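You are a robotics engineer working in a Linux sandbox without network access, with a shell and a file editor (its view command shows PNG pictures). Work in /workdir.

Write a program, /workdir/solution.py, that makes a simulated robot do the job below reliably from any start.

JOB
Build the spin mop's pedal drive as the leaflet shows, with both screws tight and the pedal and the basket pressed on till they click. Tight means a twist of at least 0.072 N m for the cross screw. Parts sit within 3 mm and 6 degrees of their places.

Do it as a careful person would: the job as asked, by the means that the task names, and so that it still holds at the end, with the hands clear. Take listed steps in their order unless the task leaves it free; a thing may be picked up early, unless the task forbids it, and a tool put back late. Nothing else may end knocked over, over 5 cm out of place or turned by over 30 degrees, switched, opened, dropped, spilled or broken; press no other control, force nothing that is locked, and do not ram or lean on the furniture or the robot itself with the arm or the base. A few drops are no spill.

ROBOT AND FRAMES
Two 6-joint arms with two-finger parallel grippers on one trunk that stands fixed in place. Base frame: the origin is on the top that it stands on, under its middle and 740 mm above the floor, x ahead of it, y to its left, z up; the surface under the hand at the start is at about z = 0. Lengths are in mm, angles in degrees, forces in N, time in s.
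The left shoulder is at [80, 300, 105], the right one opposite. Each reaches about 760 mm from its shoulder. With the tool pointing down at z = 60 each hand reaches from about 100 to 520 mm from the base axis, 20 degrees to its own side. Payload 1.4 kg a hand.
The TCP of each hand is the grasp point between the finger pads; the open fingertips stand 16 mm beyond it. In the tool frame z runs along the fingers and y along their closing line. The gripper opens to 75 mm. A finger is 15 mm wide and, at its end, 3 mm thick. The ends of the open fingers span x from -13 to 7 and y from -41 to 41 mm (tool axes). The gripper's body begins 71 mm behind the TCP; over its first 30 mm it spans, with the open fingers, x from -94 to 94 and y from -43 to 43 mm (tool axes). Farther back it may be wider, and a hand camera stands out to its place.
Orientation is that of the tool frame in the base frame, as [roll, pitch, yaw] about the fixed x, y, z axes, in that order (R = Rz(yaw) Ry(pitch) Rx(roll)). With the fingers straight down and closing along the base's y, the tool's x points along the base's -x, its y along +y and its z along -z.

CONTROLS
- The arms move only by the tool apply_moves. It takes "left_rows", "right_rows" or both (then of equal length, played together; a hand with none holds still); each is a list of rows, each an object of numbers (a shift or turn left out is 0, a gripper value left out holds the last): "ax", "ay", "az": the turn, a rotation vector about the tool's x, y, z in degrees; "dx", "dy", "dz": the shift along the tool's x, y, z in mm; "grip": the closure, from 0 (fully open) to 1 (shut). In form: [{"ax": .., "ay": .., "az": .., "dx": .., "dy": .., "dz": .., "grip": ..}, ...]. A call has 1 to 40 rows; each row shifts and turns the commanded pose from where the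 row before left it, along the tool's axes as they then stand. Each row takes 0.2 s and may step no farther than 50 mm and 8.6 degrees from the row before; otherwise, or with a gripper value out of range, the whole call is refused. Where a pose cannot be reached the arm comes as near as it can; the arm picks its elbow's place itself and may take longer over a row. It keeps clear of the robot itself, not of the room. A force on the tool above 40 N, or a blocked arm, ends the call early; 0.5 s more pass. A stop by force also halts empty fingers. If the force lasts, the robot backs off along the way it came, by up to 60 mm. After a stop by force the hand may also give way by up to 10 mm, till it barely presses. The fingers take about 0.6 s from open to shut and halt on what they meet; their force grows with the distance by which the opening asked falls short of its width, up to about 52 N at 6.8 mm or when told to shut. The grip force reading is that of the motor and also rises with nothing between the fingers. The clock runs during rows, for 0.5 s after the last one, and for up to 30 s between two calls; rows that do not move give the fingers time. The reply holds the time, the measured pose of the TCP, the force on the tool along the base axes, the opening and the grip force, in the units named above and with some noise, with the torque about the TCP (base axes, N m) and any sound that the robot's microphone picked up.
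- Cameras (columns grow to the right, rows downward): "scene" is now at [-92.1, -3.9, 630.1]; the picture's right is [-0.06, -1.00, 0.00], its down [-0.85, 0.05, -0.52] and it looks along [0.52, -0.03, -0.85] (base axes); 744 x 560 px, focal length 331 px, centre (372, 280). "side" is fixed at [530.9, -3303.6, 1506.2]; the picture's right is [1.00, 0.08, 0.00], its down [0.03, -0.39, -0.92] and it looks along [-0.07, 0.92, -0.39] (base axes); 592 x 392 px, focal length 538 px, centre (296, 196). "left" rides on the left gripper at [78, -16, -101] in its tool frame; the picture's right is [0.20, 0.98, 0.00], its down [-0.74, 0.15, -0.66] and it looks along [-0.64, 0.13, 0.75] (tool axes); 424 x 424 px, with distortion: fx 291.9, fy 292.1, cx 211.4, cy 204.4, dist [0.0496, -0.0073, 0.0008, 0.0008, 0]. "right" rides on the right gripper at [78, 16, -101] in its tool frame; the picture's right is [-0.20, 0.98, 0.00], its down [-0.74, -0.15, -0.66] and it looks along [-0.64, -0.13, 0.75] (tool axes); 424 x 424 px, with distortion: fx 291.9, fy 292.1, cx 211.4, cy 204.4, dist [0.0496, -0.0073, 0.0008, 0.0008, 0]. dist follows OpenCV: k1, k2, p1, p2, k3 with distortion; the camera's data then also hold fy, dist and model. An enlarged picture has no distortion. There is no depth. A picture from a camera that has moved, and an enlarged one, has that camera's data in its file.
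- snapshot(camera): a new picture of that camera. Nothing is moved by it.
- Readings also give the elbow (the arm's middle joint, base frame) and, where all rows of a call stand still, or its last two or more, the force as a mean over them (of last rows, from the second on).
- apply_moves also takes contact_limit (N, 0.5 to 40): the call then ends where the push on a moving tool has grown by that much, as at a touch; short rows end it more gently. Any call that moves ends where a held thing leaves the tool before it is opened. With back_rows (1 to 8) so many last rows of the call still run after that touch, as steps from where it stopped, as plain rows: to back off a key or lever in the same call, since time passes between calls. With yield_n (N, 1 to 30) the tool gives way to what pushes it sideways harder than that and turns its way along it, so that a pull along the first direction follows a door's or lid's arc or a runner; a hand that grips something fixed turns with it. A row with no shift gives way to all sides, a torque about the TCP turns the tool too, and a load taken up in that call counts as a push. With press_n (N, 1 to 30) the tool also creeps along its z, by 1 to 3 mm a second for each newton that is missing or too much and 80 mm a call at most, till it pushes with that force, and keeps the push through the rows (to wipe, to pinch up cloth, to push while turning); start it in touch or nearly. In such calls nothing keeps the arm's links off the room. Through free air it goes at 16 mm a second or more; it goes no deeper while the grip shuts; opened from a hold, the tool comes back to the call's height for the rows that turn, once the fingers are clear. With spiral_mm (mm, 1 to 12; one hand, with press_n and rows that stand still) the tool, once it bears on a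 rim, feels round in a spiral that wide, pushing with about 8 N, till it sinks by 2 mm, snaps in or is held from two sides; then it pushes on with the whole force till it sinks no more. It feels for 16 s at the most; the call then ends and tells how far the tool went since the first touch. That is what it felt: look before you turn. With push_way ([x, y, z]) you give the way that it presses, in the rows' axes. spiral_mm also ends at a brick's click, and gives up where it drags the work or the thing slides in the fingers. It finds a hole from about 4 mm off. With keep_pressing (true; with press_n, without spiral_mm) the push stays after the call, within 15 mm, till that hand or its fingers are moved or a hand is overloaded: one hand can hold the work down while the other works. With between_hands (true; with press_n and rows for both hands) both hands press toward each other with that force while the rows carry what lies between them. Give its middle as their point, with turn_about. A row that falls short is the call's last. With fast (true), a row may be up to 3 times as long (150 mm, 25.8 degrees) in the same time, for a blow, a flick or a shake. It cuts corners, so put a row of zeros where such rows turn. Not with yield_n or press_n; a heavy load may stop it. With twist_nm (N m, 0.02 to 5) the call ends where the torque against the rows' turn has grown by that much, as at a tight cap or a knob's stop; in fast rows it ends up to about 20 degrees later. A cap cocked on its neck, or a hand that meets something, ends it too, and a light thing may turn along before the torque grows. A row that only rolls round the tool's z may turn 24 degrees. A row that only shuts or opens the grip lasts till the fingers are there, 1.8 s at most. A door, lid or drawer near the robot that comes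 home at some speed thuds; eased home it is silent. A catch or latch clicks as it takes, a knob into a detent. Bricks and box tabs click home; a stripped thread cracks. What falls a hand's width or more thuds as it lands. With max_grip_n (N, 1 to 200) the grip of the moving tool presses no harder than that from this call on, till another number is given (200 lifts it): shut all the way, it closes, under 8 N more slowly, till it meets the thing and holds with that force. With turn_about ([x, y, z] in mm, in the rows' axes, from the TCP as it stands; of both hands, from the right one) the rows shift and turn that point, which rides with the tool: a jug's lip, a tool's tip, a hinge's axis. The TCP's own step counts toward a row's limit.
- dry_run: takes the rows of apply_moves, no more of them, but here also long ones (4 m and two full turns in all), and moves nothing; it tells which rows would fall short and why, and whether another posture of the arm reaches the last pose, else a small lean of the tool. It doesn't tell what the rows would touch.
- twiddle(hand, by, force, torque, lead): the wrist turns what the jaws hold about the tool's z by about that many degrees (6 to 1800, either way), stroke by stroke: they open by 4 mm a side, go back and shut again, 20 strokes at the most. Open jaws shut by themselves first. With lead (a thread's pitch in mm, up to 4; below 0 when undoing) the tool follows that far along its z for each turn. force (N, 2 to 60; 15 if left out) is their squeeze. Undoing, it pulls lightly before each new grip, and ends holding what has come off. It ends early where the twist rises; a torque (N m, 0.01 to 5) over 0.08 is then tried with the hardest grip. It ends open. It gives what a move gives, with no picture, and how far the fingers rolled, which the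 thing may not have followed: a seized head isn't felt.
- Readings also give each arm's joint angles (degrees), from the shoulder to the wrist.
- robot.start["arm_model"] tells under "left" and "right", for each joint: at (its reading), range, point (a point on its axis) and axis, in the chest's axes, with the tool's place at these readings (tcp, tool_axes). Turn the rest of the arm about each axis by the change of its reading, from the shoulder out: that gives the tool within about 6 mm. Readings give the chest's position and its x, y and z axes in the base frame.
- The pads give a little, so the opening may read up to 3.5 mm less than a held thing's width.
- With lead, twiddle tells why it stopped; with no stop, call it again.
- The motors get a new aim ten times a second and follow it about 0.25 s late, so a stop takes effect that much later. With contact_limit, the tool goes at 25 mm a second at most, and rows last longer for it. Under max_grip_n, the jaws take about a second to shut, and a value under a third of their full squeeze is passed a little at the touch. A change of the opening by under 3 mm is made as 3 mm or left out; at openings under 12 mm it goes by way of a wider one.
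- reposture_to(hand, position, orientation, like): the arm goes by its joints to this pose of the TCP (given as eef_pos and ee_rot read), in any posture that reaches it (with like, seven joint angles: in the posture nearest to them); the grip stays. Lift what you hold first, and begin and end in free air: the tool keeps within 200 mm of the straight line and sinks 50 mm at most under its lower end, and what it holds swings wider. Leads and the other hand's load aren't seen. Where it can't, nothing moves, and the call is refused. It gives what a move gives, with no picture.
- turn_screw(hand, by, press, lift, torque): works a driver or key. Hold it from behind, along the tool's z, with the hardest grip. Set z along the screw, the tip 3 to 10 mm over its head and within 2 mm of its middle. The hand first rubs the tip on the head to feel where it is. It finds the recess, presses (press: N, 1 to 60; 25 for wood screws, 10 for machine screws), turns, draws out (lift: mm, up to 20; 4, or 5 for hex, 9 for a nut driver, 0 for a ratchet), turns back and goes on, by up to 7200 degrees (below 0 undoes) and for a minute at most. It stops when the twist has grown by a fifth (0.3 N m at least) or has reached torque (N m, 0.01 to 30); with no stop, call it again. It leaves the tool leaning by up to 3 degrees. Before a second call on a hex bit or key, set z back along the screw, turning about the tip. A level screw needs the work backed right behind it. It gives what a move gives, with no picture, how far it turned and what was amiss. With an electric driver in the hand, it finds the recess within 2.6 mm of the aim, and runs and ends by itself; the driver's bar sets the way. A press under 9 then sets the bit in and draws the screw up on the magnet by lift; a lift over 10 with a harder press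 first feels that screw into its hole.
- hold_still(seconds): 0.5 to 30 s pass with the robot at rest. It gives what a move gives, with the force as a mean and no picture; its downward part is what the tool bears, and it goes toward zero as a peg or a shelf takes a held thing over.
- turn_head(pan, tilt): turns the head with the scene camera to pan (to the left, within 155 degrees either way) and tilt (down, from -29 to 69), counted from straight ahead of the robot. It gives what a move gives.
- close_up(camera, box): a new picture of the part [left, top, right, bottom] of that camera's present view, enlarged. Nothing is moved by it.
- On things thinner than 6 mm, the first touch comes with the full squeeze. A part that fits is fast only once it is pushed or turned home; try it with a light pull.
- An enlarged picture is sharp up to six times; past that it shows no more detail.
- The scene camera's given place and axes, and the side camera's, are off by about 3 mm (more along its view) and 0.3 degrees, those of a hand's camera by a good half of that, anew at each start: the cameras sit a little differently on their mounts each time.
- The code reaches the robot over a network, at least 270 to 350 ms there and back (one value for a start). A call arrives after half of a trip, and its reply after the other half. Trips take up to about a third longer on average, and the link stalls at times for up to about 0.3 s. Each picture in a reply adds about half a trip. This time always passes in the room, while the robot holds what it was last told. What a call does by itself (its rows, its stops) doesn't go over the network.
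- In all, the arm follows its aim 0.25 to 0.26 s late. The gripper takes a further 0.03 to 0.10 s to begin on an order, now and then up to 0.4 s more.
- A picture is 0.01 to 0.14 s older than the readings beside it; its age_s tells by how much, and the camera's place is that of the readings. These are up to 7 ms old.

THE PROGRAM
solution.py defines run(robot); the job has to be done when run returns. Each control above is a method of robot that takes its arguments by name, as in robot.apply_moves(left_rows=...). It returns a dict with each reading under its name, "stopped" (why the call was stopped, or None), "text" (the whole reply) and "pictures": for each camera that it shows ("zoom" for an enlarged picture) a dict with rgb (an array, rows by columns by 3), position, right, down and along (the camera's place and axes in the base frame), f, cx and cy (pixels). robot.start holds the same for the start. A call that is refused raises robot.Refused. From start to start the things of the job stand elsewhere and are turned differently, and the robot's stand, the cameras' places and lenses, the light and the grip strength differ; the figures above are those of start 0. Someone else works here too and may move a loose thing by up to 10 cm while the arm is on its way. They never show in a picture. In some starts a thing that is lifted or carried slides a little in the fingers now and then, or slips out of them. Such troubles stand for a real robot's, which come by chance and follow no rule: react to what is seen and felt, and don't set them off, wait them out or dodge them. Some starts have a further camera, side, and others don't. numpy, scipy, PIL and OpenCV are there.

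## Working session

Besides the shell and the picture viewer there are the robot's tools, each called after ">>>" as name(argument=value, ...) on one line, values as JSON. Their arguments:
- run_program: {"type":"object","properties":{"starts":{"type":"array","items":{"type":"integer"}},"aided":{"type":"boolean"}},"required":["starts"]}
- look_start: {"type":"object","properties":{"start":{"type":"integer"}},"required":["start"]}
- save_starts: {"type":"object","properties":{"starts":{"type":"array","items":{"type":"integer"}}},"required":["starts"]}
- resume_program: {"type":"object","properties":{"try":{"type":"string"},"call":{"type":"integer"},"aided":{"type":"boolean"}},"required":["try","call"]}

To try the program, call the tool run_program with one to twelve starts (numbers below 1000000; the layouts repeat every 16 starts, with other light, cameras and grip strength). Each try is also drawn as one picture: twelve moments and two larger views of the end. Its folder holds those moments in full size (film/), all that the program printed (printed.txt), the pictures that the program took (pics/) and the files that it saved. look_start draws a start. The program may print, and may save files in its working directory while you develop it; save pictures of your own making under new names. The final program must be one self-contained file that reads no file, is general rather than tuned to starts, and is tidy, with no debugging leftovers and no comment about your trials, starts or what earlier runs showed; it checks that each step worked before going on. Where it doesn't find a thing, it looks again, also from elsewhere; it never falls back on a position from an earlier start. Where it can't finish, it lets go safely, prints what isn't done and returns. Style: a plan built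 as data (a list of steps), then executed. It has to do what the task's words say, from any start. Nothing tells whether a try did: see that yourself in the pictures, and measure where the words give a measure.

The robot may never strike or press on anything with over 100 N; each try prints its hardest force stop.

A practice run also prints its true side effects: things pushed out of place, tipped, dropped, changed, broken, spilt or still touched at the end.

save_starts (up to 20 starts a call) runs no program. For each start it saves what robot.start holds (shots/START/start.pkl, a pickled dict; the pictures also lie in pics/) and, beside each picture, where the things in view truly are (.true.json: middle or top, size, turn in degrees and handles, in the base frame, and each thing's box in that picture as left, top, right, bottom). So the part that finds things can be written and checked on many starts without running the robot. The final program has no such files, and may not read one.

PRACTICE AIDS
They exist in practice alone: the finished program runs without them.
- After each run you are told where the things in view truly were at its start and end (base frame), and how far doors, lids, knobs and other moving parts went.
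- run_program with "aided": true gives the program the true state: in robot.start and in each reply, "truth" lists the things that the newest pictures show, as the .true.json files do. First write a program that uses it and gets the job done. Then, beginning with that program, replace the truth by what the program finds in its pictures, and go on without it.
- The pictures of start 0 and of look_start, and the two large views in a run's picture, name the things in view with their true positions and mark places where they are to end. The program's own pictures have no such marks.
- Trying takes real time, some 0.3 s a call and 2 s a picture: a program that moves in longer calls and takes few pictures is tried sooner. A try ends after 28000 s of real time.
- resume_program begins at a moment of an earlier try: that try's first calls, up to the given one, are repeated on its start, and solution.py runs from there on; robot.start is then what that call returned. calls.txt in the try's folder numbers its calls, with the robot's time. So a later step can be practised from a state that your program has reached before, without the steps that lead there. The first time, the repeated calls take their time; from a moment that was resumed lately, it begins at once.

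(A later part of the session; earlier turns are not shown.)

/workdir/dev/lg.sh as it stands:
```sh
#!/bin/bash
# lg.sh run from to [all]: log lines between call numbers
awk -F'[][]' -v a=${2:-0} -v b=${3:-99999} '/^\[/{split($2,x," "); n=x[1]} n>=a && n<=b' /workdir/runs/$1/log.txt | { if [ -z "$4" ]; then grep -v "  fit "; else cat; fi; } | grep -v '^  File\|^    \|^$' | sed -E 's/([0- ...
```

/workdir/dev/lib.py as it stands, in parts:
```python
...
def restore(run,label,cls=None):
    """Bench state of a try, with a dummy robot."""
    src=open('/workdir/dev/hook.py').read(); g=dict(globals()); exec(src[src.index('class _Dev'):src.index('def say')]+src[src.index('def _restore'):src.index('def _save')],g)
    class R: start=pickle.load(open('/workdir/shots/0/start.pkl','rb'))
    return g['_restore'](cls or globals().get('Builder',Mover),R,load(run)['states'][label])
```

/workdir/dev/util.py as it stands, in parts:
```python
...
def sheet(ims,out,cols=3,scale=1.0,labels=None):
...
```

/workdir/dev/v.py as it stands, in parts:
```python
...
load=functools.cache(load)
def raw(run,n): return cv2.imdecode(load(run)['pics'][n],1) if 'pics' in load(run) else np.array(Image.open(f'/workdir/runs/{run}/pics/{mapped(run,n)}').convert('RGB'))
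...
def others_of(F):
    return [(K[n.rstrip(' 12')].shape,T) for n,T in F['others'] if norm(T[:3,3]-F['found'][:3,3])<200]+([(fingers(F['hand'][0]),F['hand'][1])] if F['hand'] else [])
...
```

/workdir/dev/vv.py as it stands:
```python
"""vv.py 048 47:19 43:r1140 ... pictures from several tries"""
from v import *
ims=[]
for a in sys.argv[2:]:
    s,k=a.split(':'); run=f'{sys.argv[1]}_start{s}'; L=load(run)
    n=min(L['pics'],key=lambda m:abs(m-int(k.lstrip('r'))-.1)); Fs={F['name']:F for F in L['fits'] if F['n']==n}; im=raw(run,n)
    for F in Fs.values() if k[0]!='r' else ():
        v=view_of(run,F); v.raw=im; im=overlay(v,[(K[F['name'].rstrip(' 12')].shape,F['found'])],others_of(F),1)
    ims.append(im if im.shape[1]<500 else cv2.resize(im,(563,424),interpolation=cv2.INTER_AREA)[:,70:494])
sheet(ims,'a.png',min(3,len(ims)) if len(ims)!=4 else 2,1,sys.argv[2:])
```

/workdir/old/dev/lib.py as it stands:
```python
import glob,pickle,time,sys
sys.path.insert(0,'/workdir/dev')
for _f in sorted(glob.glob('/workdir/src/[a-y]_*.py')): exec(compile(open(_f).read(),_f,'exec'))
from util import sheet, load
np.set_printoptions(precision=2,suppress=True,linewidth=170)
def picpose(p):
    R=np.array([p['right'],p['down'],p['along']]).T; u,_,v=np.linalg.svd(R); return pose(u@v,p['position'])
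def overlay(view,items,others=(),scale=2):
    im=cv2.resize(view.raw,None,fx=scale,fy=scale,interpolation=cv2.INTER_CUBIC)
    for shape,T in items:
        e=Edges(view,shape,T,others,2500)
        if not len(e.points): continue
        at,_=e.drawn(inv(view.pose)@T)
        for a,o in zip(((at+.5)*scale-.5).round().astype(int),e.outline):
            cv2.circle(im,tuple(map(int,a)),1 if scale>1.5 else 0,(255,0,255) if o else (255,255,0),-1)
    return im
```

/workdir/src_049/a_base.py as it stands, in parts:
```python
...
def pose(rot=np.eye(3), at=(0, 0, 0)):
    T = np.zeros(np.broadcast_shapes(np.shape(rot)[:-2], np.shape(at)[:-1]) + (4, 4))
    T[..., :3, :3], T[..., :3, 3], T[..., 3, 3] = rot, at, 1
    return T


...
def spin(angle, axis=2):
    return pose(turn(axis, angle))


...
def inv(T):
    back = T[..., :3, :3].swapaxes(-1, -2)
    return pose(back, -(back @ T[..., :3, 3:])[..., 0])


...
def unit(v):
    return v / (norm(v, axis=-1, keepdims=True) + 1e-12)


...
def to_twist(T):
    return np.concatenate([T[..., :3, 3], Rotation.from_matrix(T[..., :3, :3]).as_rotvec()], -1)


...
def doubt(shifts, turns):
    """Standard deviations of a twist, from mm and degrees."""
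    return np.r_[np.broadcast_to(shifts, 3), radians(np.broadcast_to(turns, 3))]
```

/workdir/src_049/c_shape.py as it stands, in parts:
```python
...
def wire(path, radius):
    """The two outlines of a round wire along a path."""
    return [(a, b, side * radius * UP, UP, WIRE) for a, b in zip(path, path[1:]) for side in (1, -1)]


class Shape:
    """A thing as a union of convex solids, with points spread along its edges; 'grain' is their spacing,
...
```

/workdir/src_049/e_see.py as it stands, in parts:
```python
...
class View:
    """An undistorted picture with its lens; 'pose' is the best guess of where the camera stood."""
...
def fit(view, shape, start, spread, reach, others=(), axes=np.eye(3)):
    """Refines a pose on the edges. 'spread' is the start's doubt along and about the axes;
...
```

View /workdir/pics/a.png

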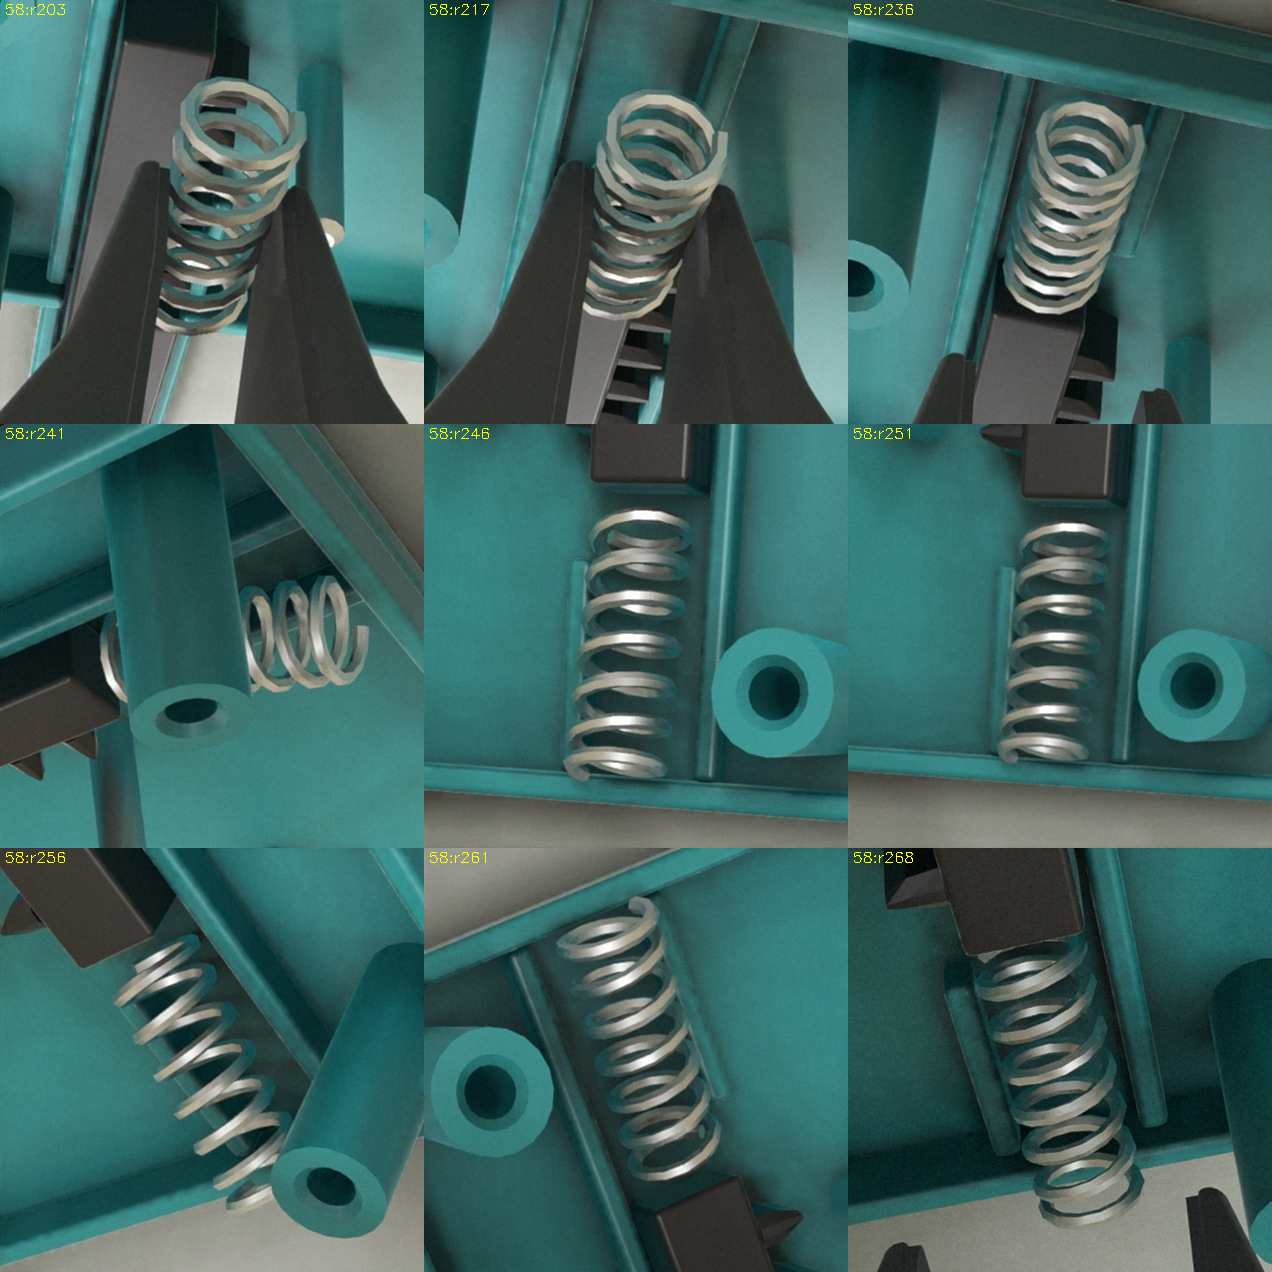

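```bash
cd /workdir && for r in runs/048_* runs/049_*; do r=${r#runs/}; echo "== $r"; sh dev/lg.sh $r 0 99999 all | awk '/STATE 2/,/STATE 3/' | grep "spring (held)\|sunk\|seated\|fit [a-z]* spring\|tilt\|TROUBLE\|closed" | head -14 | sed -E 's/^\[([0-9]+) [0-9]+s\]/\1/; s/ fit (left|right) spring//; s/\/[0-9.]+ sh[0-9.]+//; s/ r \[.*//; s/ q \[.*//; s/sunk -1.0 (\[ ?[-0-9.]+ [-0-9.]+ [-0-9.]+).*/SUNK\1]/; s/(seated\? \[ ?[-0-9.]+ [-0-9.]+ [-0-9.]+).*/\1]/; s/\(held\)/h/; s/spring //' | tr '\n' '|' | cut -c1-330; echo; done
```

```text
== 048_start32
347 closed 10.5|349 h 0.71 d [-2.1 0.4 2.8]|352 h 0.73 d [-1.5 0.4 2.4]|353 left tilt 15.60|363 SUNK[-1.9 0.3 -1.1]|371 0.77 d [ 0.3 -2.5 -3.2]|371 seated? [ 1.1 -0.3 -1.1]|

== 048_start33
194 closed 10.4|196 h 0.69 d [-1.5 0.2 2.3]|199 h 0.73 d [-1.4 0.3 2.1]|200 left tilt 7.46|210 SUNK[-1.4 1.2 -0.4]|217 0.51 d [-0.6 0.7 0.4]|222 0.76 d [-0.8 0.3 -0.9]|222 seated? [-0.7 0.4 -0.2]|

== 048_start34
322 closed 10.1|324 h 0.62 d [-1.5 -0.8 0.3]|327 h 0.66 d [-0.5 0.1 0.9]|328 right tilt 15.81|338 SUNK[ 1.1 0.1 -0.6]|346 0.52 d [-0.6 3.5 -3.5]|351 0.60 d [-1.3 -0. 1.8]|356 0.68 d [ 0.2 0.3 -2.4]|356 seated? [ 0.4 0.3 -1.5]|

== 048_start35
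230 closed 10.0|232 h 0.70 d [-1.1 0.5 2. ]|235 h 0.66 d [-1. 0.2 1.6]|236 left tilt 14.63|244 SUNK[ 0.5 -1.7 4.7]|246 h 0.47 d [-1.1 0.1 1.8]|247 h 0.48 d [-1.5 0.2 2.4]|257 SUNK[-1.1 0.6 -0.8]|264 0.47 d [ 0.3 -2.9 -2.5]|269 0.57 d [ 1.4 -0.1 -3.4]|274 0.43 d [-0. -2.1 -1.7]|274 TROUBLE the is not seen in its place |279 0.69 d

== 048_start36
230 closed 28.5|232 h 0.73 d [-1.4 -0.2 0.1]|235 h 0.78 d [-0.4 -0.1 0.6]|236 right tilt 27.88|243 SUNK[ 1. 0.4 -0.7]|250 0.61 d [-0.1 -1.2 0.1]|250 seated? [ 0.5 0.6 -0.4]|

== 048_start38
207 closed 10.1|209 h 0.64 d [-1.4 -0.5 1.7]|212 h 0.64 d [-1.1 -0.2 1.8]|213 right tilt 14.21|219 SUNK[ 0.1 0.3 7.4]|222 h 0.67 d [-1.1 -0.2 1.6]|229 SUNK[-0.3 1.9 -0.7]|236 0.70 d [-0.4 -0.3 -1.8]|236 seated? [-0.3 0.6 -1.6]|

== 048_start39
207 closed 18.5|212 TROUBLE the fingers missed the |239 closed 10.4|241 h 0.57 d [-0.8 -0.5 0.7]|242 h 0.60 d [-1.8 -0.8 2.1]|245 h 0.59 d [-0.4 -0.1 0.4]|246 h 0.61 d [-1.1 -0.3 1.6]|247 right tilt 31.52|255 SUNK[-0.1 -2.5 2.1]|257 h 0.50 d [-2.4 -0.4 1.8]|258 h 0.54 d [-1.9 -0.6 3.2]|270 SUNK[ 0.5 -2.9 0.6]|277 0.62 d [ 5.8 1.

== 048_start40
135 closed 10.3|137 h 0.71 d [-1.4 0.5 2. ]|140 h 0.72 d [-1.1 0.2 1.6]|141 left tilt 16.20|156 SUNK[ 1.7 1.8 -0.3]|163 0.75 d [-0.2 0.8 -2.3]|163 seated? [ 0.8 0.7 -1.5]|

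== 048_start42
318 closed 10.4|320 h 0.69 d [-0.8 -0.1 1.3]|323 h 0.73 d [-0.8 0.2 1.2]|324 left tilt 23.36|332 SUNK[-1.6 1.8 -0.9]|339 0.73 d [ 1.1 -0.2 -2.6]|339 seated? [-0.4 0.2 -1.4]|

== 048_start43
209 closed 10.1|211 h 0.65 d [-1.5 -0.5 1.3]|214 h 0.64 d [-1.1 -0.2 1.5]|215 right tilt 6.70|224 SUNK[ 1.1 0.5 -0.3]|231 0.50 d [ 0.8 1.2 -1.1]|236 0.74 d [ 1.9 0.1 -2.4]|236 seated? [-1.1 0.9 -0.9]|

== 048_start46
196 closed 10.1|198 h 0.71 d [-2.2 0.6 3. ]|201 h 0.71 d [-1.8 0.3 2.7]|202 left tilt 15.55|214 SUNK[ 1.6 1.3 -0.2]|221 0.64 d [ 0.7 1.2 -2.3]|221 seated? [ 0.5 0. -0.8]|

== 048_start47
199 closed 28.1|201 h 0.76 d [-1. 0.1 1.2]|205 h 0.78 d [-0.6 0.1 0.8]|206 left tilt 7.15|214 SUNK[ 0.5 -1.7 -0.4]|221 0.80 d [-0.8 -0.6 -2.9]|221 seated? [ 0.3 0.4 -0.6]|

== 049_start48
215 closed 10.1|217 h 0.72 d [-0.9 0.3 2. ]|220 h 0.70 d [-0.8 0.1 1.2]|221 left tilt 8.57|228 SUNK[-2.1 0.4 -0.4]|236 0.54 d [-0.5 -3.9 -4. ]|241 0.76 d [ 1.3 -0.6 -1.9]|241 seated? [ 0.7 0.9 -0.6]|

== 049_start50
211 closed 10.3|213 h 0.64 d [-0.8 0.4 1.4]|216 h 0.69 d [-1. 0.2 1.6]|217 left tilt 24.77|225 SUNK[-0.6 -1.8 5.3]|228 h 0.69 d [-1.4 0.3 1.9]|247 SUNK[ 0.5 1.1 0.5]|254 0.68 d [ 0.6 0.3 -2.4]|254 seated? [ 0.5 0.5 -1.5]|

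== 049_start51
190 closed 10.4|192 h 0.71 d [-0.9 0.4 2.4]|195 h 0.70 d [-0.9 0.1 1.3]|196 left tilt 15.59|207 SUNK[-0.5 0.4 -0.3]|214 0.56 d [-0.9 -1.4 -1.2]|219 0.57 d [ 0.5 4.6 -3.7]|224 0.51 d [-0.3 -3.3 -2.6]|224 TROUBLE the is not seen in its place |229 0.53 d [-1.9 -0.4 -8.4]|234 0.64 d [-1.7 1.5 -0.1]|234 seated? [-0.5 0.6 -1.1]|

== 049_start52
194 closed 28.1|196 h 0.78 d [-1.3 -0.5 0.1]|199 h 0.81 d [-0.5 -0.1 0.7]|200 right tilt 32.40|209 SUNK[ 2.4 0.8 4.1]|212 h 0.75 d [-0.5 -0.1 0.6]|218 SUNK[ 0.4 0.2 3.8]|220 h 0.76 d [-0.3 -0. 0.3]|227 SUNK[ 4.1 0.8 4.]|230 h 0.68 d [-0.1 -0. 0.1]|242 SUNK[ 0.9 0.8 1.7]|249 0.79 d [ 1.9 2.4 -2. ]|249 seated? [ 0.5 -0.1 -0.3]|

== 049_start53
177 closed 10.1|179 h 0.46 d [ 1.3 0.3 -2.4]|180 h 0.57 d [ 1.5 0.5 -2.7]|183 h 0.50 d [ 1. 0.3 -1.6]|184 h 0.72 d [-0.9 -0.6 2.4]|185 right tilt 32.07|202 SUNK[ 0.4 -0.4 0.]|209 0.68 d [ 0.4 2.2 -1.6]|209 seated? [ 0.9 -0.4 -0.5]|

== 049_start57
229 closed 10.5|231 h 0.69 d [-1.1 0.6 2.6]|234 h 0.75 d [-1.4 0.2 2.3]|235 left tilt 15.85|241 SUNK[-1.1 1.4 -0.4]|248 0.51 d [-0.2 0.6 0.6]|253 0.70 d [ 0.4 -1.6 -2.9]|253 seated? [ 0.1 0.2 -1.3]|

== 049_start58
198 closed 10.6|200 h 0.68 d [-1.2 0.5 1.6]|203 h 0.65 d [-0.7 0.2 1. ]|204 left tilt 16.06|214 SUNK[-0.2 0.1 2.6]|217 h 0.45 d [-2.8 0.6 3.8]|218 h 0.53 d [-3.6 0.8 4.9]|229 SUNK[-0.7 0.2 1.2]|236 0.40 d [-1. -2.3 -2.5]|241 0.42 d [ 5.7 -7.7 1.1]|246 0.52 d [ 0.9 -0.3 -4.3]|246 TROUBLE the is not seen in its place |251 0.58 d [

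== 049_start59
196 closed 10.5|198 h 0.74 d [-1.4 0.6 2.1]|201 h 0.74 d [-1.2 0.2 1.9]|202 left tilt 14.71|210 SUNK[-1. 1.8 -0.4]|217 0.57 d [ 0.8 -2.9 -2.5]|222 0.44 d [ 2.6 -4.3 -1.7]|227 0.51 d [ 0.1 -2. 6.5]|227 TROUBLE the is not seen in its place |232 0.70 d [ 0.6 -2.5 -4.5]|232 seated? [-1. -3. -2.2]|

== 049_start60
196 closed 10.4|198 h 0.65 d [-1.4 0.8 2.5]|201 h 0.65 d [-1.2 0.3 1.8]|202 left tilt 15.46|209 SUNK[ 0.4 0.6 -0.6]|216 0.50 d [ 3.4 -1.6 -5.3]|221 0.75 d [-0.7 -2.8 -3.5]|221 seated? [-0.2 0. -1.2]|

== 049_start61
224 closed 10.3|226 h 0.74 d [-2.5 0.7 2.1]|229 h 0.67 d [-1.3 0.2 1.9]|230 left tilt 14.69|243 SUNK[-0.4 0.6 -0.2]|250 0.69 d [ 0.4 -1.5 -2.7]|250 seated? [ 0.2 -0. -1.]|

== 049_start62
191 closed 10.3|193 h 0.67 d [-2.5 0.4 2.4]|196 h 0.65 d [-1.6 0.3 2.4]|197 left tilt 14.84|216 SUNK[ 0.6 0.2 0.8]|223 0.63 d [ 0.6 1.1 -1.9]|223 seated? [ 0.5 -0. -0.6]|

== 049_start63
152 closed 10.4|154 h 0.70 d [-1.4 0.7 2.3]|157 h 0.72 d [-1.4 0.4 2.1]|158 left tilt 15.67|168 SUNK[ 2.9 0.6 -1.1]|175 0.53 d [ 3.6 1.7 -3.1]|180 0.75 d [-1.3 -0. -1.8]|180 seated? [ 0.6 1.1 -1.]|
```

```bash
cd /workdir && sed -n 95,257p src/h_arm.py
```

```text
    def glide(self, aim, rows):
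        if self.aim is None:
            self.anchor()
        return self.send(np.linspace(self.aim, aim, rows + 1)[1:])

    def led(self, path):
        """The aims that make the joints follow a path; a joint that is to stay keeps its aim."""
        travel = np.diff(np.r_[[self.q], path], axis=0)
        ahead = np.cumsum(travel[::-1], axis=0)[::-1]
        way = np.tanh(np.where(np.abs(travel) > radians(0.1), travel, ahead[0]) / radians(0.06))
        aims = path - self.lag.mean(0) + way * (self.lag[1] - self.lag[0]) / 2
        return aims if self.aim is None else np.where(travel.any(0), aims, self.aim)

    def relax(self):
        """Stops pushing, by aiming each joint at where it is."""
        self.send(self.q[None] - self.lag.mean(0))

    def can_follow(self, path):
        """Whether a path keeps within the joints' ranges, or leaves them no further than the arm now does."""
        return leeway(path).min() >= min(0, leeway(self.q) - 0.005)

    def follow(self, path, width=None, free=True):
        """Moves along a path of joint readings. In free air the lags are learnt from where it ends."""
        if not self.can_follow(path):
            raise Trouble(f"the {self.hand} hand cannot reach that far")
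        self.goal, whole = path[-1], np.r_[[self.q], path]
        if not self.send(self.led(path), width):
            self.give_way(whole)
        self.learn((path[-1] - whole[max(len(path) - 3, 0)]) * free)

    def give_way(self, path):
        """Reports a stop on this path. Where the robot has kept the arm off its body, that first goes back a little."""
        why = "too near the body" if self.guarded else self.reply["stopped"] or "out of reach"
        if self.guarded:
            self.send(path[np.argmin(norm(path - self.q, axis=1))::-1][:7])
        raise Trouble(f"the {self.hand} arm was stopped: {why}")

    def learn(self, last):
        """Learns the lags of the joints that have just moved by 'last' in free air.
        A large surprise comes from a load or a drift of the aim, and so holds for both directions."""
        side = (last < 0).astype(int), np.arange(6)
        surprise = (np.abs(last) > radians(0.1)) * np.clip(self.q - self.aim - self.lag[side], -0.02, 0.02)
        usual = np.clip(surprise, -0.006, 0.006)
        self.lag[side] += 0.2 * usual
        self.lag += surprise - 0.85 * usual

    def refresh(self):
        """Forgets the aim and the lags, which loads and contacts have shifted."""
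        self.aim, self.lag = None, self.LAG.copy()

    def between(self, A, B, step):
        """Poses on the straight way from A to B, at most 'step' mm apart and closer at the end."""
        twist = to_twist(inv(A) @ B)
        n = int(max(norm(twist[:3]), 250 * norm(twist[3:])) / step) + 1
        return np.array([A @ from_twist(twist * k / n) for k in [*range(1, n), n - 0.4, n - 0.1, n]])

    def line(self, T, step=15, width=None, free=True):
        self.follow(self.joints_for(self.between(self.pose, T, step)), width, free)

    def lifted(self, T, height):
        """The posture from which the shoulder alone lets the tool down by this much, to the pose T."""
        q = self.joints_for(T)
        return q - np.eye(6)[1] * height / norm(T[:2, 3] - self.model.frames(self.hand, q)[1][:2, 3])

    def hover(self, T, height, step=8):
        """Goes to where the shoulder alone lets the tool down to the pose T, by about this height."""
        self.line(self.model.frames(self.hand, self.lifted(T, height), self.slack)[-1], step)
        if self.pose[2, 3] < T[2, 3] + height - 3:
            self.rise(T[2, 3] + height - self.pose[2, 3])

    def trimmed(self, T, point, radius):
        """The posture, reached by shoulder and wrist alone, that has a point of the tool where the pose T has it and is
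        turned alike about the vertical; and how far each joint's share of the way moves things within this radius."""
        q = self.q.copy()
        for _ in range(3):
            frames = self.model.frames(self.hand, q, self.slack)
            here = carry(frames[-1], point)
            levers = np.r_[self.levers(here, frames), [[radius * F[2, axis] for F, axis in zip(frames, AXES)]]]
            miss = np.r_[carry(T, point) - here, radius * yaw_of(T @ inv(frames[-1]))]
            joints = [1, 3, 4, 5] if abs(levers[3, 5]) > 20 else max([1, 3, 4], [1, 3, 5], key=lambda j: abs(np.linalg.det(levers[:3, j])))
            q[joints] += np.linalg.solve(levers[:len(joints), joints], miss[:len(joints)])
        return q, np.abs(q - self.q) * norm(levers, axis=0)

    def settle(self, T, point, radius=0.0, within=0.5):
        """Moves the wrist till the shoulder alone would let a point of the tool down to where the pose T has it.
        Small steps would only make a joint stick and jump, so one that is off backs away and creeps up anew."""
        upper_arm = self.q[:3]
        for tries in range(9):
            self.goal, misses = self.trimmed(T, point, radius)
            off = (misses > within + 0.07 * tries) & (np.arange(6) > 2)
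            if not off.any():
                break
            side = (self.levers(carry(self.pose, point))[2] > 0).astype(int), np.arange(6)
            before, aim = self.q, np.r_[upper_arm, (self.goal - off * self.creep[side])[3:]] - self.lag.mean(0)
            if not self.send(aim + np.outer([1, 1, 0.7, 0.45, 0.25, 0.1, 0], radians(1.2) * off * (2 * side[0] - 1))):
                self.give_way(before[None])
            self.creep[side] += 0.3 * off * np.clip(self.q - self.goal, -0.01, 0.01)
            self.learn((self.q - before) * ~off * (np.abs(self.q - before) > radians(0.3)))
        say('settled after', tries)

    def sink(self, T, point, patience=1.5):
        """Lets a point of the tool down by the shoulder alone, to the height that the pose T has it at, or till the
        shoulder has fallen behind by 'patience' degrees. Gives how far it has stayed above that height."""
        behind, shoulder = 0.0, self.q[1] - self.lag[0, 1] - radians(0.2)
        for _ in range(60):
            here = carry(self.pose, point)
            above, lever = here[2] - carry(T, point)[2], -self.levers(here)[2, 1]
            if above < 0.8 or behind > radians(patience):
                break
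            step = np.clip(0.7 * above / lever, radians(0.25), radians(0.6 + 100 / lever))
            aim = self.goal + np.clip(0.5 * (self.goal - self.q), -0.003, 0.003) - self.lag.mean(0)
            aim[1] = shoulder = shoulder + step
            if not self.glide(aim, 3):
                break
            moved = (here[2] - carry(self.pose, point)[2]) / lever
            behind = 0.0 if moved > 0.6 * step else behind + step - moved
        return carry(self.pose, point)[2] - carry(T, point)[2]

    def swoop(self, path, T, width):
        """Opens the fingers, hurries along a path and lets the tool down by the shoulder to the pose T."""
        drop = np.linspace(self.lifted(T, 11), self.joints_for(T) + radians(0.6) * np.eye(6)[1], 5)
        path = np.r_[path, [(path[-1] + drop[0]) / 2, drop[0]]]
        if not self.can_follow(np.r_[path, drop]):
            raise Trouble(f"the {self.hand} hand cannot reach that far")
        if not self.send(np.r_[[self.q - self.lag.mean(0)] * 2, self.led(path), drop[1:] - self.lag.mean(0)], width, fast=True):
            self.give_way(path)

    def pushing(self, posture, point, force):
        """How far beyond a posture the joints must strive for the tool, held up there, to push down at this point of it and not lean."""
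        frames = self.model.frames(self.hand, posture, self.slack)
        return -force * self.levers(carry(frames[-1], point), frames)[2] / self.STIFFNESS

    def push(self, posture, point, force):
        aim = posture - self.lag.mean(0) + self.pushing(posture, point, force)
        if leeway(aim) < 0 or not self.glide(aim, 4):
            raise Trouble(f"the {self.hand} arm cannot push there")

    def rise(self, height):
        """Lifts the tool by the shoulder alone."""
        goal = self.pose[2, 3] + height
        for more in (0, 1.5, 3, 4.5):
            angle = (goal + more - self.pose[2, 3]) / norm(self.levers(self.pose[:3, 3])[:, 1])
            self.follow(self.q - np.outer([0.4, 0.8, 1], np.eye(6)[1] * angle))
            if self.pose[2, 3] > goal - 1.5 - 0.1 * height:
                return

    @property
    def grips(self):
        """Whether the shut fingers stand as far apart as they should on the thing."""
        return -self.grasp.give < self.width - self.grasp.width < 1.5

    def check_grip(self):
        if not self.grips:
            raise Trouble(f"the {self.load.name} has slipped from the fingers")

    def set_fingers(self, width, squeeze=None):
        options = {} if squeeze in (None, self.squeeze) else {"max_grip_n": squeeze}
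        self.squeeze = squeeze or self.squeeze
        if self.aim is None:
            self.anchor()
        self.send(self.aim[None], width, **options)
```

```bash
cd /workdir && grep -n "def wire" -A10 src/c_shape.py; grep -n "class Shape" -A32 src/c_shape.py; sed -n '/def take_stock/,$p' src/j_move.py; cd dev; python vv.py 049 58:203 48:241 57:248 59:217 51:219 60:216
```

```text
94:def wire(path, radius):
95-    """The two outlines of a round wire along a path."""
96-    return [(a, b, side * radius * UP, UP, WIRE) for a, b in zip(path, path[1:]) for side in (1, -1)]
97-
98-
99-class Shape:
100-    """A thing as a union of convex solids, with points spread along its edges; 'grain' is their spacing,
101-    and 'flaw' how far the solids may be from the real thing."""
102-
103-    def __init__(self, solids, colour, grain, lines=(), flaw=None):
104-        self.solids, self.colour, self.grain, self.lines = solids, colour, grain, list(lines)
99:class Shape:
100-    """A thing as a union of convex solids, with points spread along its edges; 'grain' is their spacing,
101-    and 'flaw' how far the solids may be from the real thing."""
102-
103-    def __init__(self, solids, colour, grain, lines=(), flaw=None):
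104-        self.solids, self.colour, self.grain, self.lines = solids, colour, grain, list(lines)
105-        self.flaw = flaw or (0.1 if colour else 0.3)
106-        self.corners = np.concatenate([s.corners for s in solids] + [line[:2] for line in lines])
107-        self.centre = (self.corners.min(0) + self.corners.max(0)) / 2
108-        self.radius = norm(self.corners - self.centre, axis=1).max()
109-        self.centres, self.radii = np.reshape([s.centre for s in solids], (-1, 3)), np.array([s.radius for s in solids])
110-
111-    def spread(self, edges):
112-        rows = []
113-        for a, b, n1, n2, kind in edges:
114-            n = max(1, round(norm(b - a) / self.grain))
115-            rows.append(np.c_[a + np.outer((np.arange(n) + 0.5) / n, b - a), np.tile(np.r_[unit(b - a), n1, n2, kind], (n, 1))])
116-        return np.concatenate(rows + [np.zeros((0, 13))])
117-
118-    @cached_property
119-    def marks(self):
120-        """Of each edge point: its place, its tangent, the normals of its two faces and its kind."""
121-        rows = self.spread([edge for solid in self.solids for edge in solid.edges])
122-        n1, n2 = rows[:, 6:9], rows[:, 9:12]
123-        buried = np.zeros(len(rows), bool)
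124-        for way, solid in product((n1 - 0.5 * n2, n2 - 0.5 * n1, n1 + n2), self.solids):
125-            buried |= solid.contains(rows[:, :3] + 0.05 * way)
126-        rows = np.r_[rows[~buried], self.spread(self.lines)]
127-        return rows[:, :3], rows[:, 3:6], rows[:, 6:9], rows[:, 9:12], rows[:, 12]
128-
129-    def hides(self, points, ways):
130-        hidden = np.zeros(len(points), bool)
131-        along = ways @ self.centres.T - (points * ways).sum(1)[:, None]
    def take_stock(self, wanted, most=None):
        """Surveys the table for as long as a wanted thing is missing, in so many views at most."""
        for view in islice(self.views(), most):
            self.survey(view)
            if all(thing.root.place is not None for thing in wanted):
                return
```

View /workdir/pics/a.png

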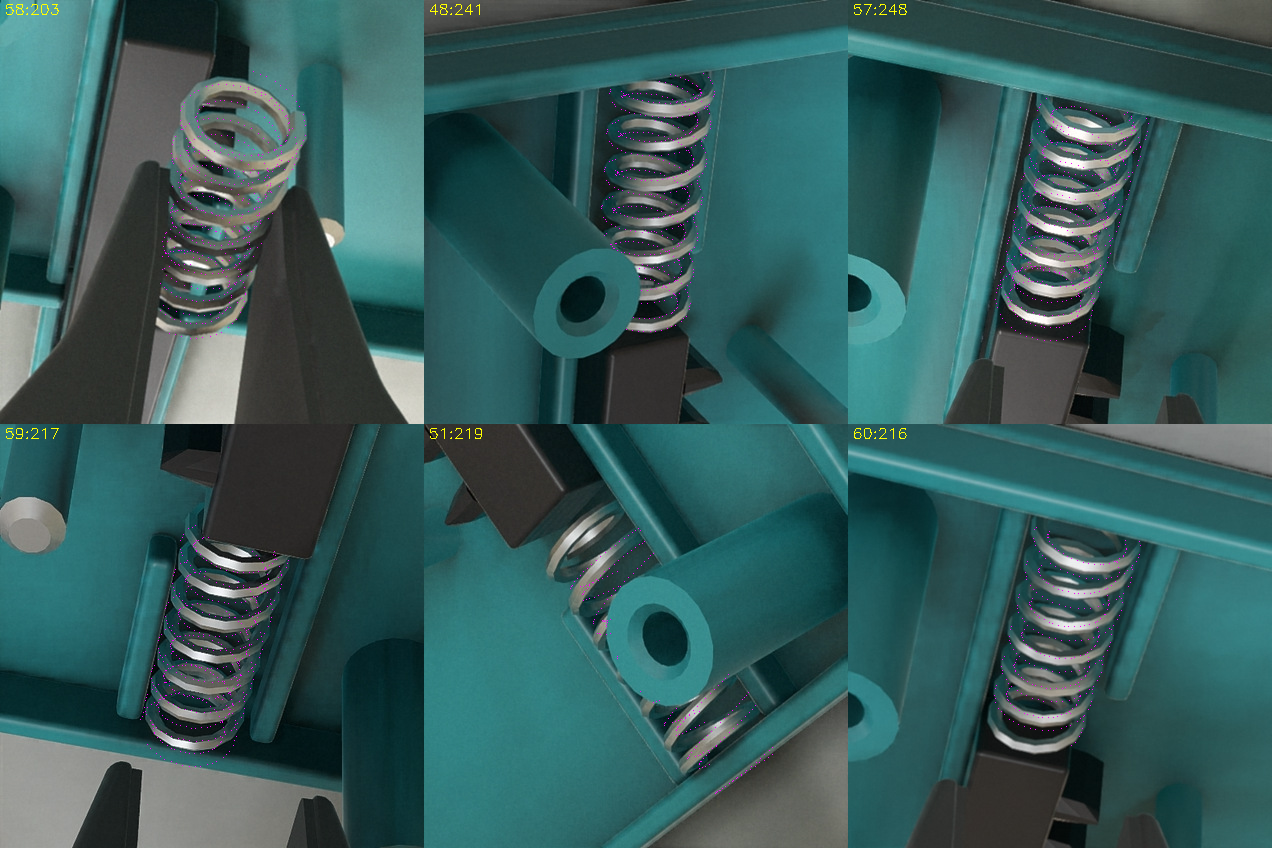

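```bash
cd /workdir/dev && cat > t83.py <<'E'
from v import *
ims=[]
for run,n,c,r in (('049_start58',217,(240,150),85),('049_start58',246,(205,215),150),('049_start52',199,(212,212),190),('048_start47',205,(212,212),190)):
    ims.append(cv2.resize(cv2.getRectSubPix(raw(run,n),(2*r,2*r),c),(600,600),interpolation=cv2.INTER_CUBIC))
sheet(ims,'a.png',2,1,['']*4)
out=[]
for run in sorted(glob.glob('/workdir/runs/04[89]_*')):
    run=run.split('/')[-1]; L=load(run)
    for F in L['fits']:
        if F['name']=='spring' and not any(o['run']==run and o['n']==F['n'] for o in out):
            try: b=restore(run,'3 yellow gear')
            except KeyError: pass
            ph=[float(l.split()[-1]) for l in open(f'/workdir/runs/{run}/log.txt') if re.match(r'\[\d+ \d+s\] spring 0\.',l) and int(l[1:].split()[0])<F['n']]
            if ph: out.append(dict(F,run=run,jpg=L['pics'][F['n']],phase=radians(ph[-1])))
    load.cache_clear()
pickle.dump(out,open('/workdir/dev/springs.pkl','wb')); print(len(out))
E
python t83.py
```

```text
127
```

View /workdir/pics/a.png

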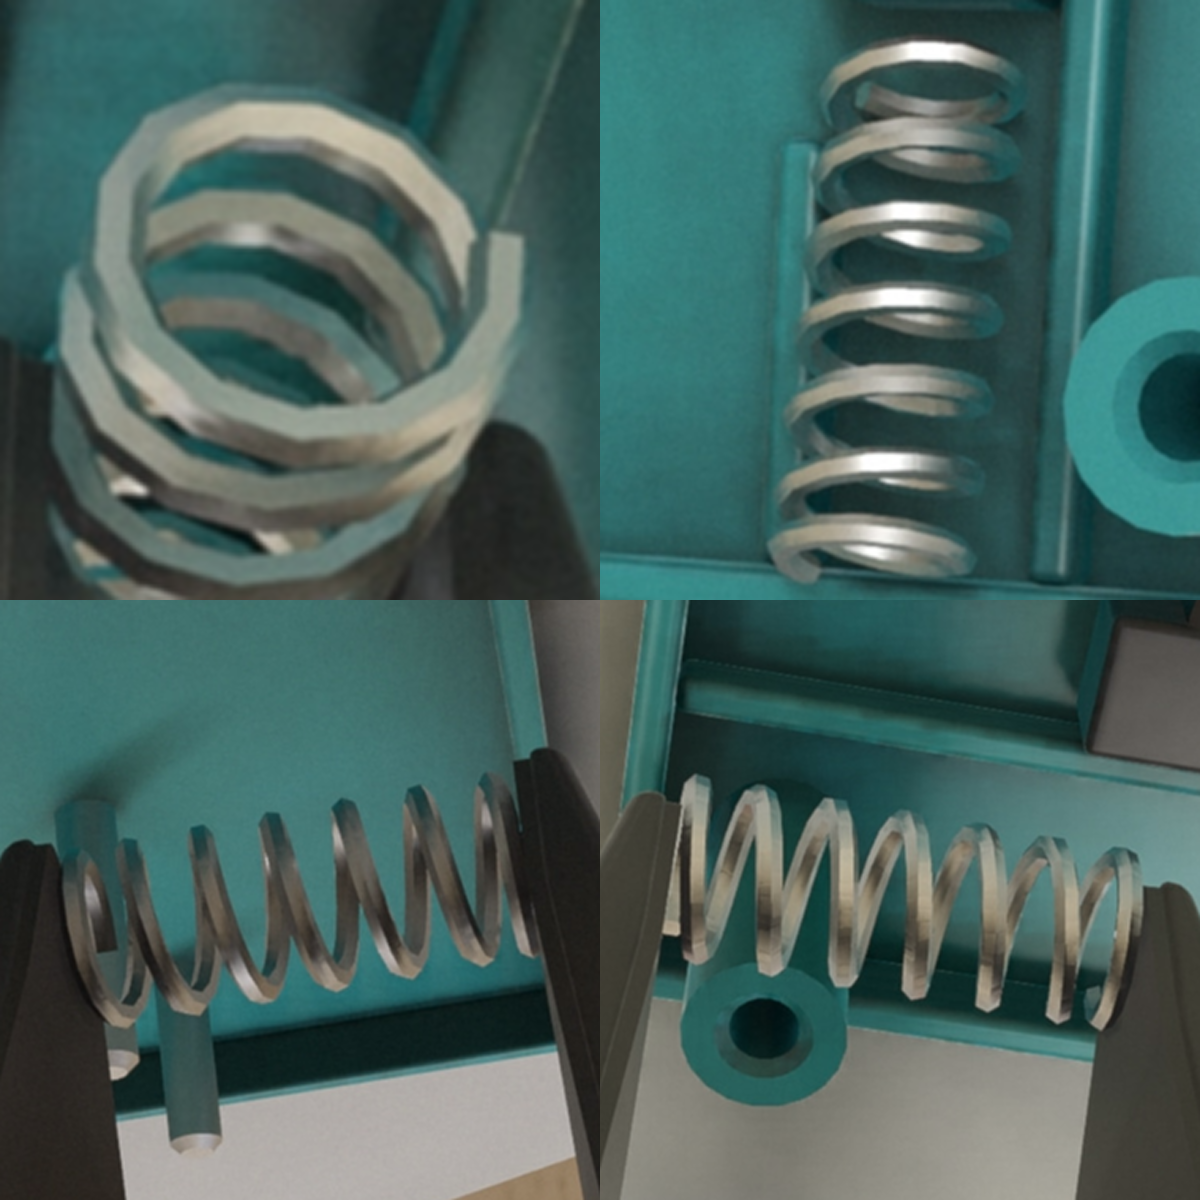

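```bash
cd /workdir/dev && cat > t84.py <<'E'
from v import *
D=pickle.load(open('springs.pkl','rb'))
def vw(F): return View(dict(rgb=cv2.imdecode(F['jpg'],1),f=F['f'],cx=F['centre'][0]+.5,cy=F['centre'][1]+.5),F['pose'],F['white'],F['covers'],F['cam'])
def shape(p):
    t=np.linspace(-3.5,3.5,7*p['n']+1); along=np.interp(t,[-3.5,-p['t'],p['t'],3.5],[-p['L'],-p['p']*p['t'],p['p']*p['t'],p['L']])
    return Shape([],None,.7,wire(np.c_[p['R']*sin(2*pi*t),along,p['R']*cos(2*pi*t)],p['r']))
if __name__=='__main__':
    G=[(F,vw(F),others_of(F)) for F in D if F['merit'][0]>.665][::2]; print(len(G))
    T0=[F['found']@spin(F['phase'],1) for F,_,_ in G]
    def ev(p,keep=False):
        S=shape(p); fs=[fit(v,S,T,doubt(4,[3,10,3]),.3,o,F['found'][:3,:3]) for (F,v,o),T in zip(G,T0)]
        if keep: T0[:]=[f.pose for f in fs]
        return np.mean([f.merit for f in fs])
    p=dict(n=16,t=2.85,L=13.8,p=4.607,R=5.1,r=.75); best=ev(p,True); print(best); t0=time.time()
    for rnd in range(2):
      for k,ds in dict(n=(-2,-4),r=(-.05,.04),R=(-.05,.05),t=(-.08,.08),L=(-.15,.15)).items():
        res=[(ev({**p,k:p[k]+d}),d) for d in ds]+[(ev(p),0)]; print(k,np.round(res,3).tolist())
        p[k]+=max(res)[1]; best=ev(p,True)
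    print(p,best,time.time()-t0)
    for (F,v,o),T in zip(G,T0):
        e=v.pose[:3,3]; print(F['run'][-2:],F['held'],'%.3f'%(norm(T[:3,3]-e)/norm(F['starts'][0][:3,3]-e)),'%.1f'%T[2,3],'%.0f'%degrees(to_twist(inv(F['found']@spin(F['phase'],1))@T)[4]),end=' | ')
E
python t84.py
```

```text
28
0.7177215727947128
n [[0.725, -2.0], [0.705, -4.0], [0.72, 0.0]]
r [[0.66, -0.05], [0.754, 0.04], [0.736, 0.0]]
R [[0.753, -0.05], [0.761, 0.05], [0.759, 0.0]]
t [[0.733, -0.08], [0.766, 0.08], [0.762, 0.0]]
L [[0.765, -0.15], [0.765, 0.15], [0.766, 0.0]]
n [[0.741, -2.0], [0.713, -4.0], [0.768, 0.0]]
r [[0.727, -0.05], [0.753, 0.04], [0.768, 0.0]]
R [[0.761, -0.05], [0.767, 0.05], [0.767, 0.0]]
t [[0.758, -0.08], [0.745, 0.08], [0.768, 0.0]]
L [[0.766, -0.15], [0.765, 0.15], [0.767, 0.0]]
{'n': 14, 't': 2.93, 'L': 13.8, 'p': 4.607, 'R': 5.1499999999999995, 'r': 0.79} 0.7671577034559165 19.817670583724976
32 True 1.029 32.5 -5 | 32 False 1.030 6.6 7 | 33 True 1.021 45.5 11 | 34 False 1.021 7.2 -13 | 35 False 1.020 6.0 4 | 36 True 1.008 48.3 6 | 38 False 1.016 8.2 4 | 40 True 1.016 46.3 -10 | 42 True 1.022 32.0 -6 | 42 False 1.022 7.5 1 | 46 True 1.031 34.4 -15 | 47 True 1.011 32.4 -7 | 47 False 1.014 8.0 -29 | 48 True 1.016 45.9 -10 | 50 True 1.021 48.6 -12 | 50 False 1.025 7.4 -15 | 51 True 1.019 44.3 -17 | 52 True 1.008 50.0 -9 | 52 True 1.010 24.7 -5 | 52 False 1.032 8.5 -0 | 53 False 1.031 7.6 10 | 57 True 1.020 44.7 7 | 58 True 1.018 33.7 -11 | 59 True 1.019 40.8 -15 | 60 False 1.013 8.7 -23 | 61 True 1.020 44.5 5 | 62 True 1.029 33.7 -16 | 63 True 1.020 43.4 -4 | 
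```

```bash
cd /workdir/dev && cat > t85.py <<'E'
from t84 import *
G=[(F,vw(F),others_of(F)) for F in D if F['merit'][0]>.665]; print(len(G))
T0=[]; AX=[]
for F,v,_ in G:
    T=F['found']@spin(F['phase'],1); e=v.pose[:3,3]; w=unit(T[:3,3]-e)
    T[:3,3]=e+w*(norm(F['starts'][0][:3,3]-e) if F['held'] else (F['starts'][0][2,3]-e[2])/w[2]); T0.append(T)
    a=unit(np.cross(w,X)); AX.append(np.c_[a,np.cross(w,a),w])
def ev(p,keep=False):
    S=shape(p); fs=[fit(v,S,T,doubt([3,3,.02],8),.3,o,A) for (F,v,o),T,A in zip(G,T0,AX)]
    if keep: T0[:]=[f.pose for f in fs]
    return np.mean([f.merit for f in fs])
p=dict(n=14,t=2.93,L=13.6,p=4.53,R=5.04,r=.775); ev(p,True); best=ev(p,True); print(best); t0=time.time()
for rnd in range(2):
  for k,ds in dict(p=(-.04,.04),R=(-.04,.04),t=(-.04,.04),L=(-.15,.15),r=(-.015,.015)).items():
    res=[(ev({**p,k:p[k]+d}),d) for d in ds]+[(ev(p),0)]; print(k,np.round(res,3).tolist())
    p[k]+=max(res)[1]; best=ev(p,True)
print(p,best,time.time()-t0)
E
python t85.py
```

```text
56
0.7295261288381385
p [[0.713, -0.04], [0.735, 0.04], [0.73, 0.0]]
R [[0.738, -0.04], [0.716, 0.04], [0.736, 0.0]]
t [[0.746, -0.04], [0.727, 0.04], [0.737, 0.0]]
L [[0.74, -0.15], [0.742, 0.15], [0.746, 0.0]]
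r [[0.743, -0.015], [0.74, 0.015], [0.746, 0.0]]
p [[0.732, -0.04], [0.731, 0.04], [0.747, 0.0]]
R [[0.737, -0.04], [0.739, 0.04], [0.745, 0.0]]
t [[0.738, -0.04], [0.739, 0.04], [0.746, 0.0]]
L [[0.741, -0.15], [0.742, 0.15], [0.746, 0.0]]
r [[0.745, -0.015], [0.741, 0.015], [0.746, 0.0]]
{'n': 14, 't': 2.89, 'L': 13.6, 'p': 4.57, 'R': 5.0, 'r': 0.775} 0.746122375737582 43.77436375617981
```

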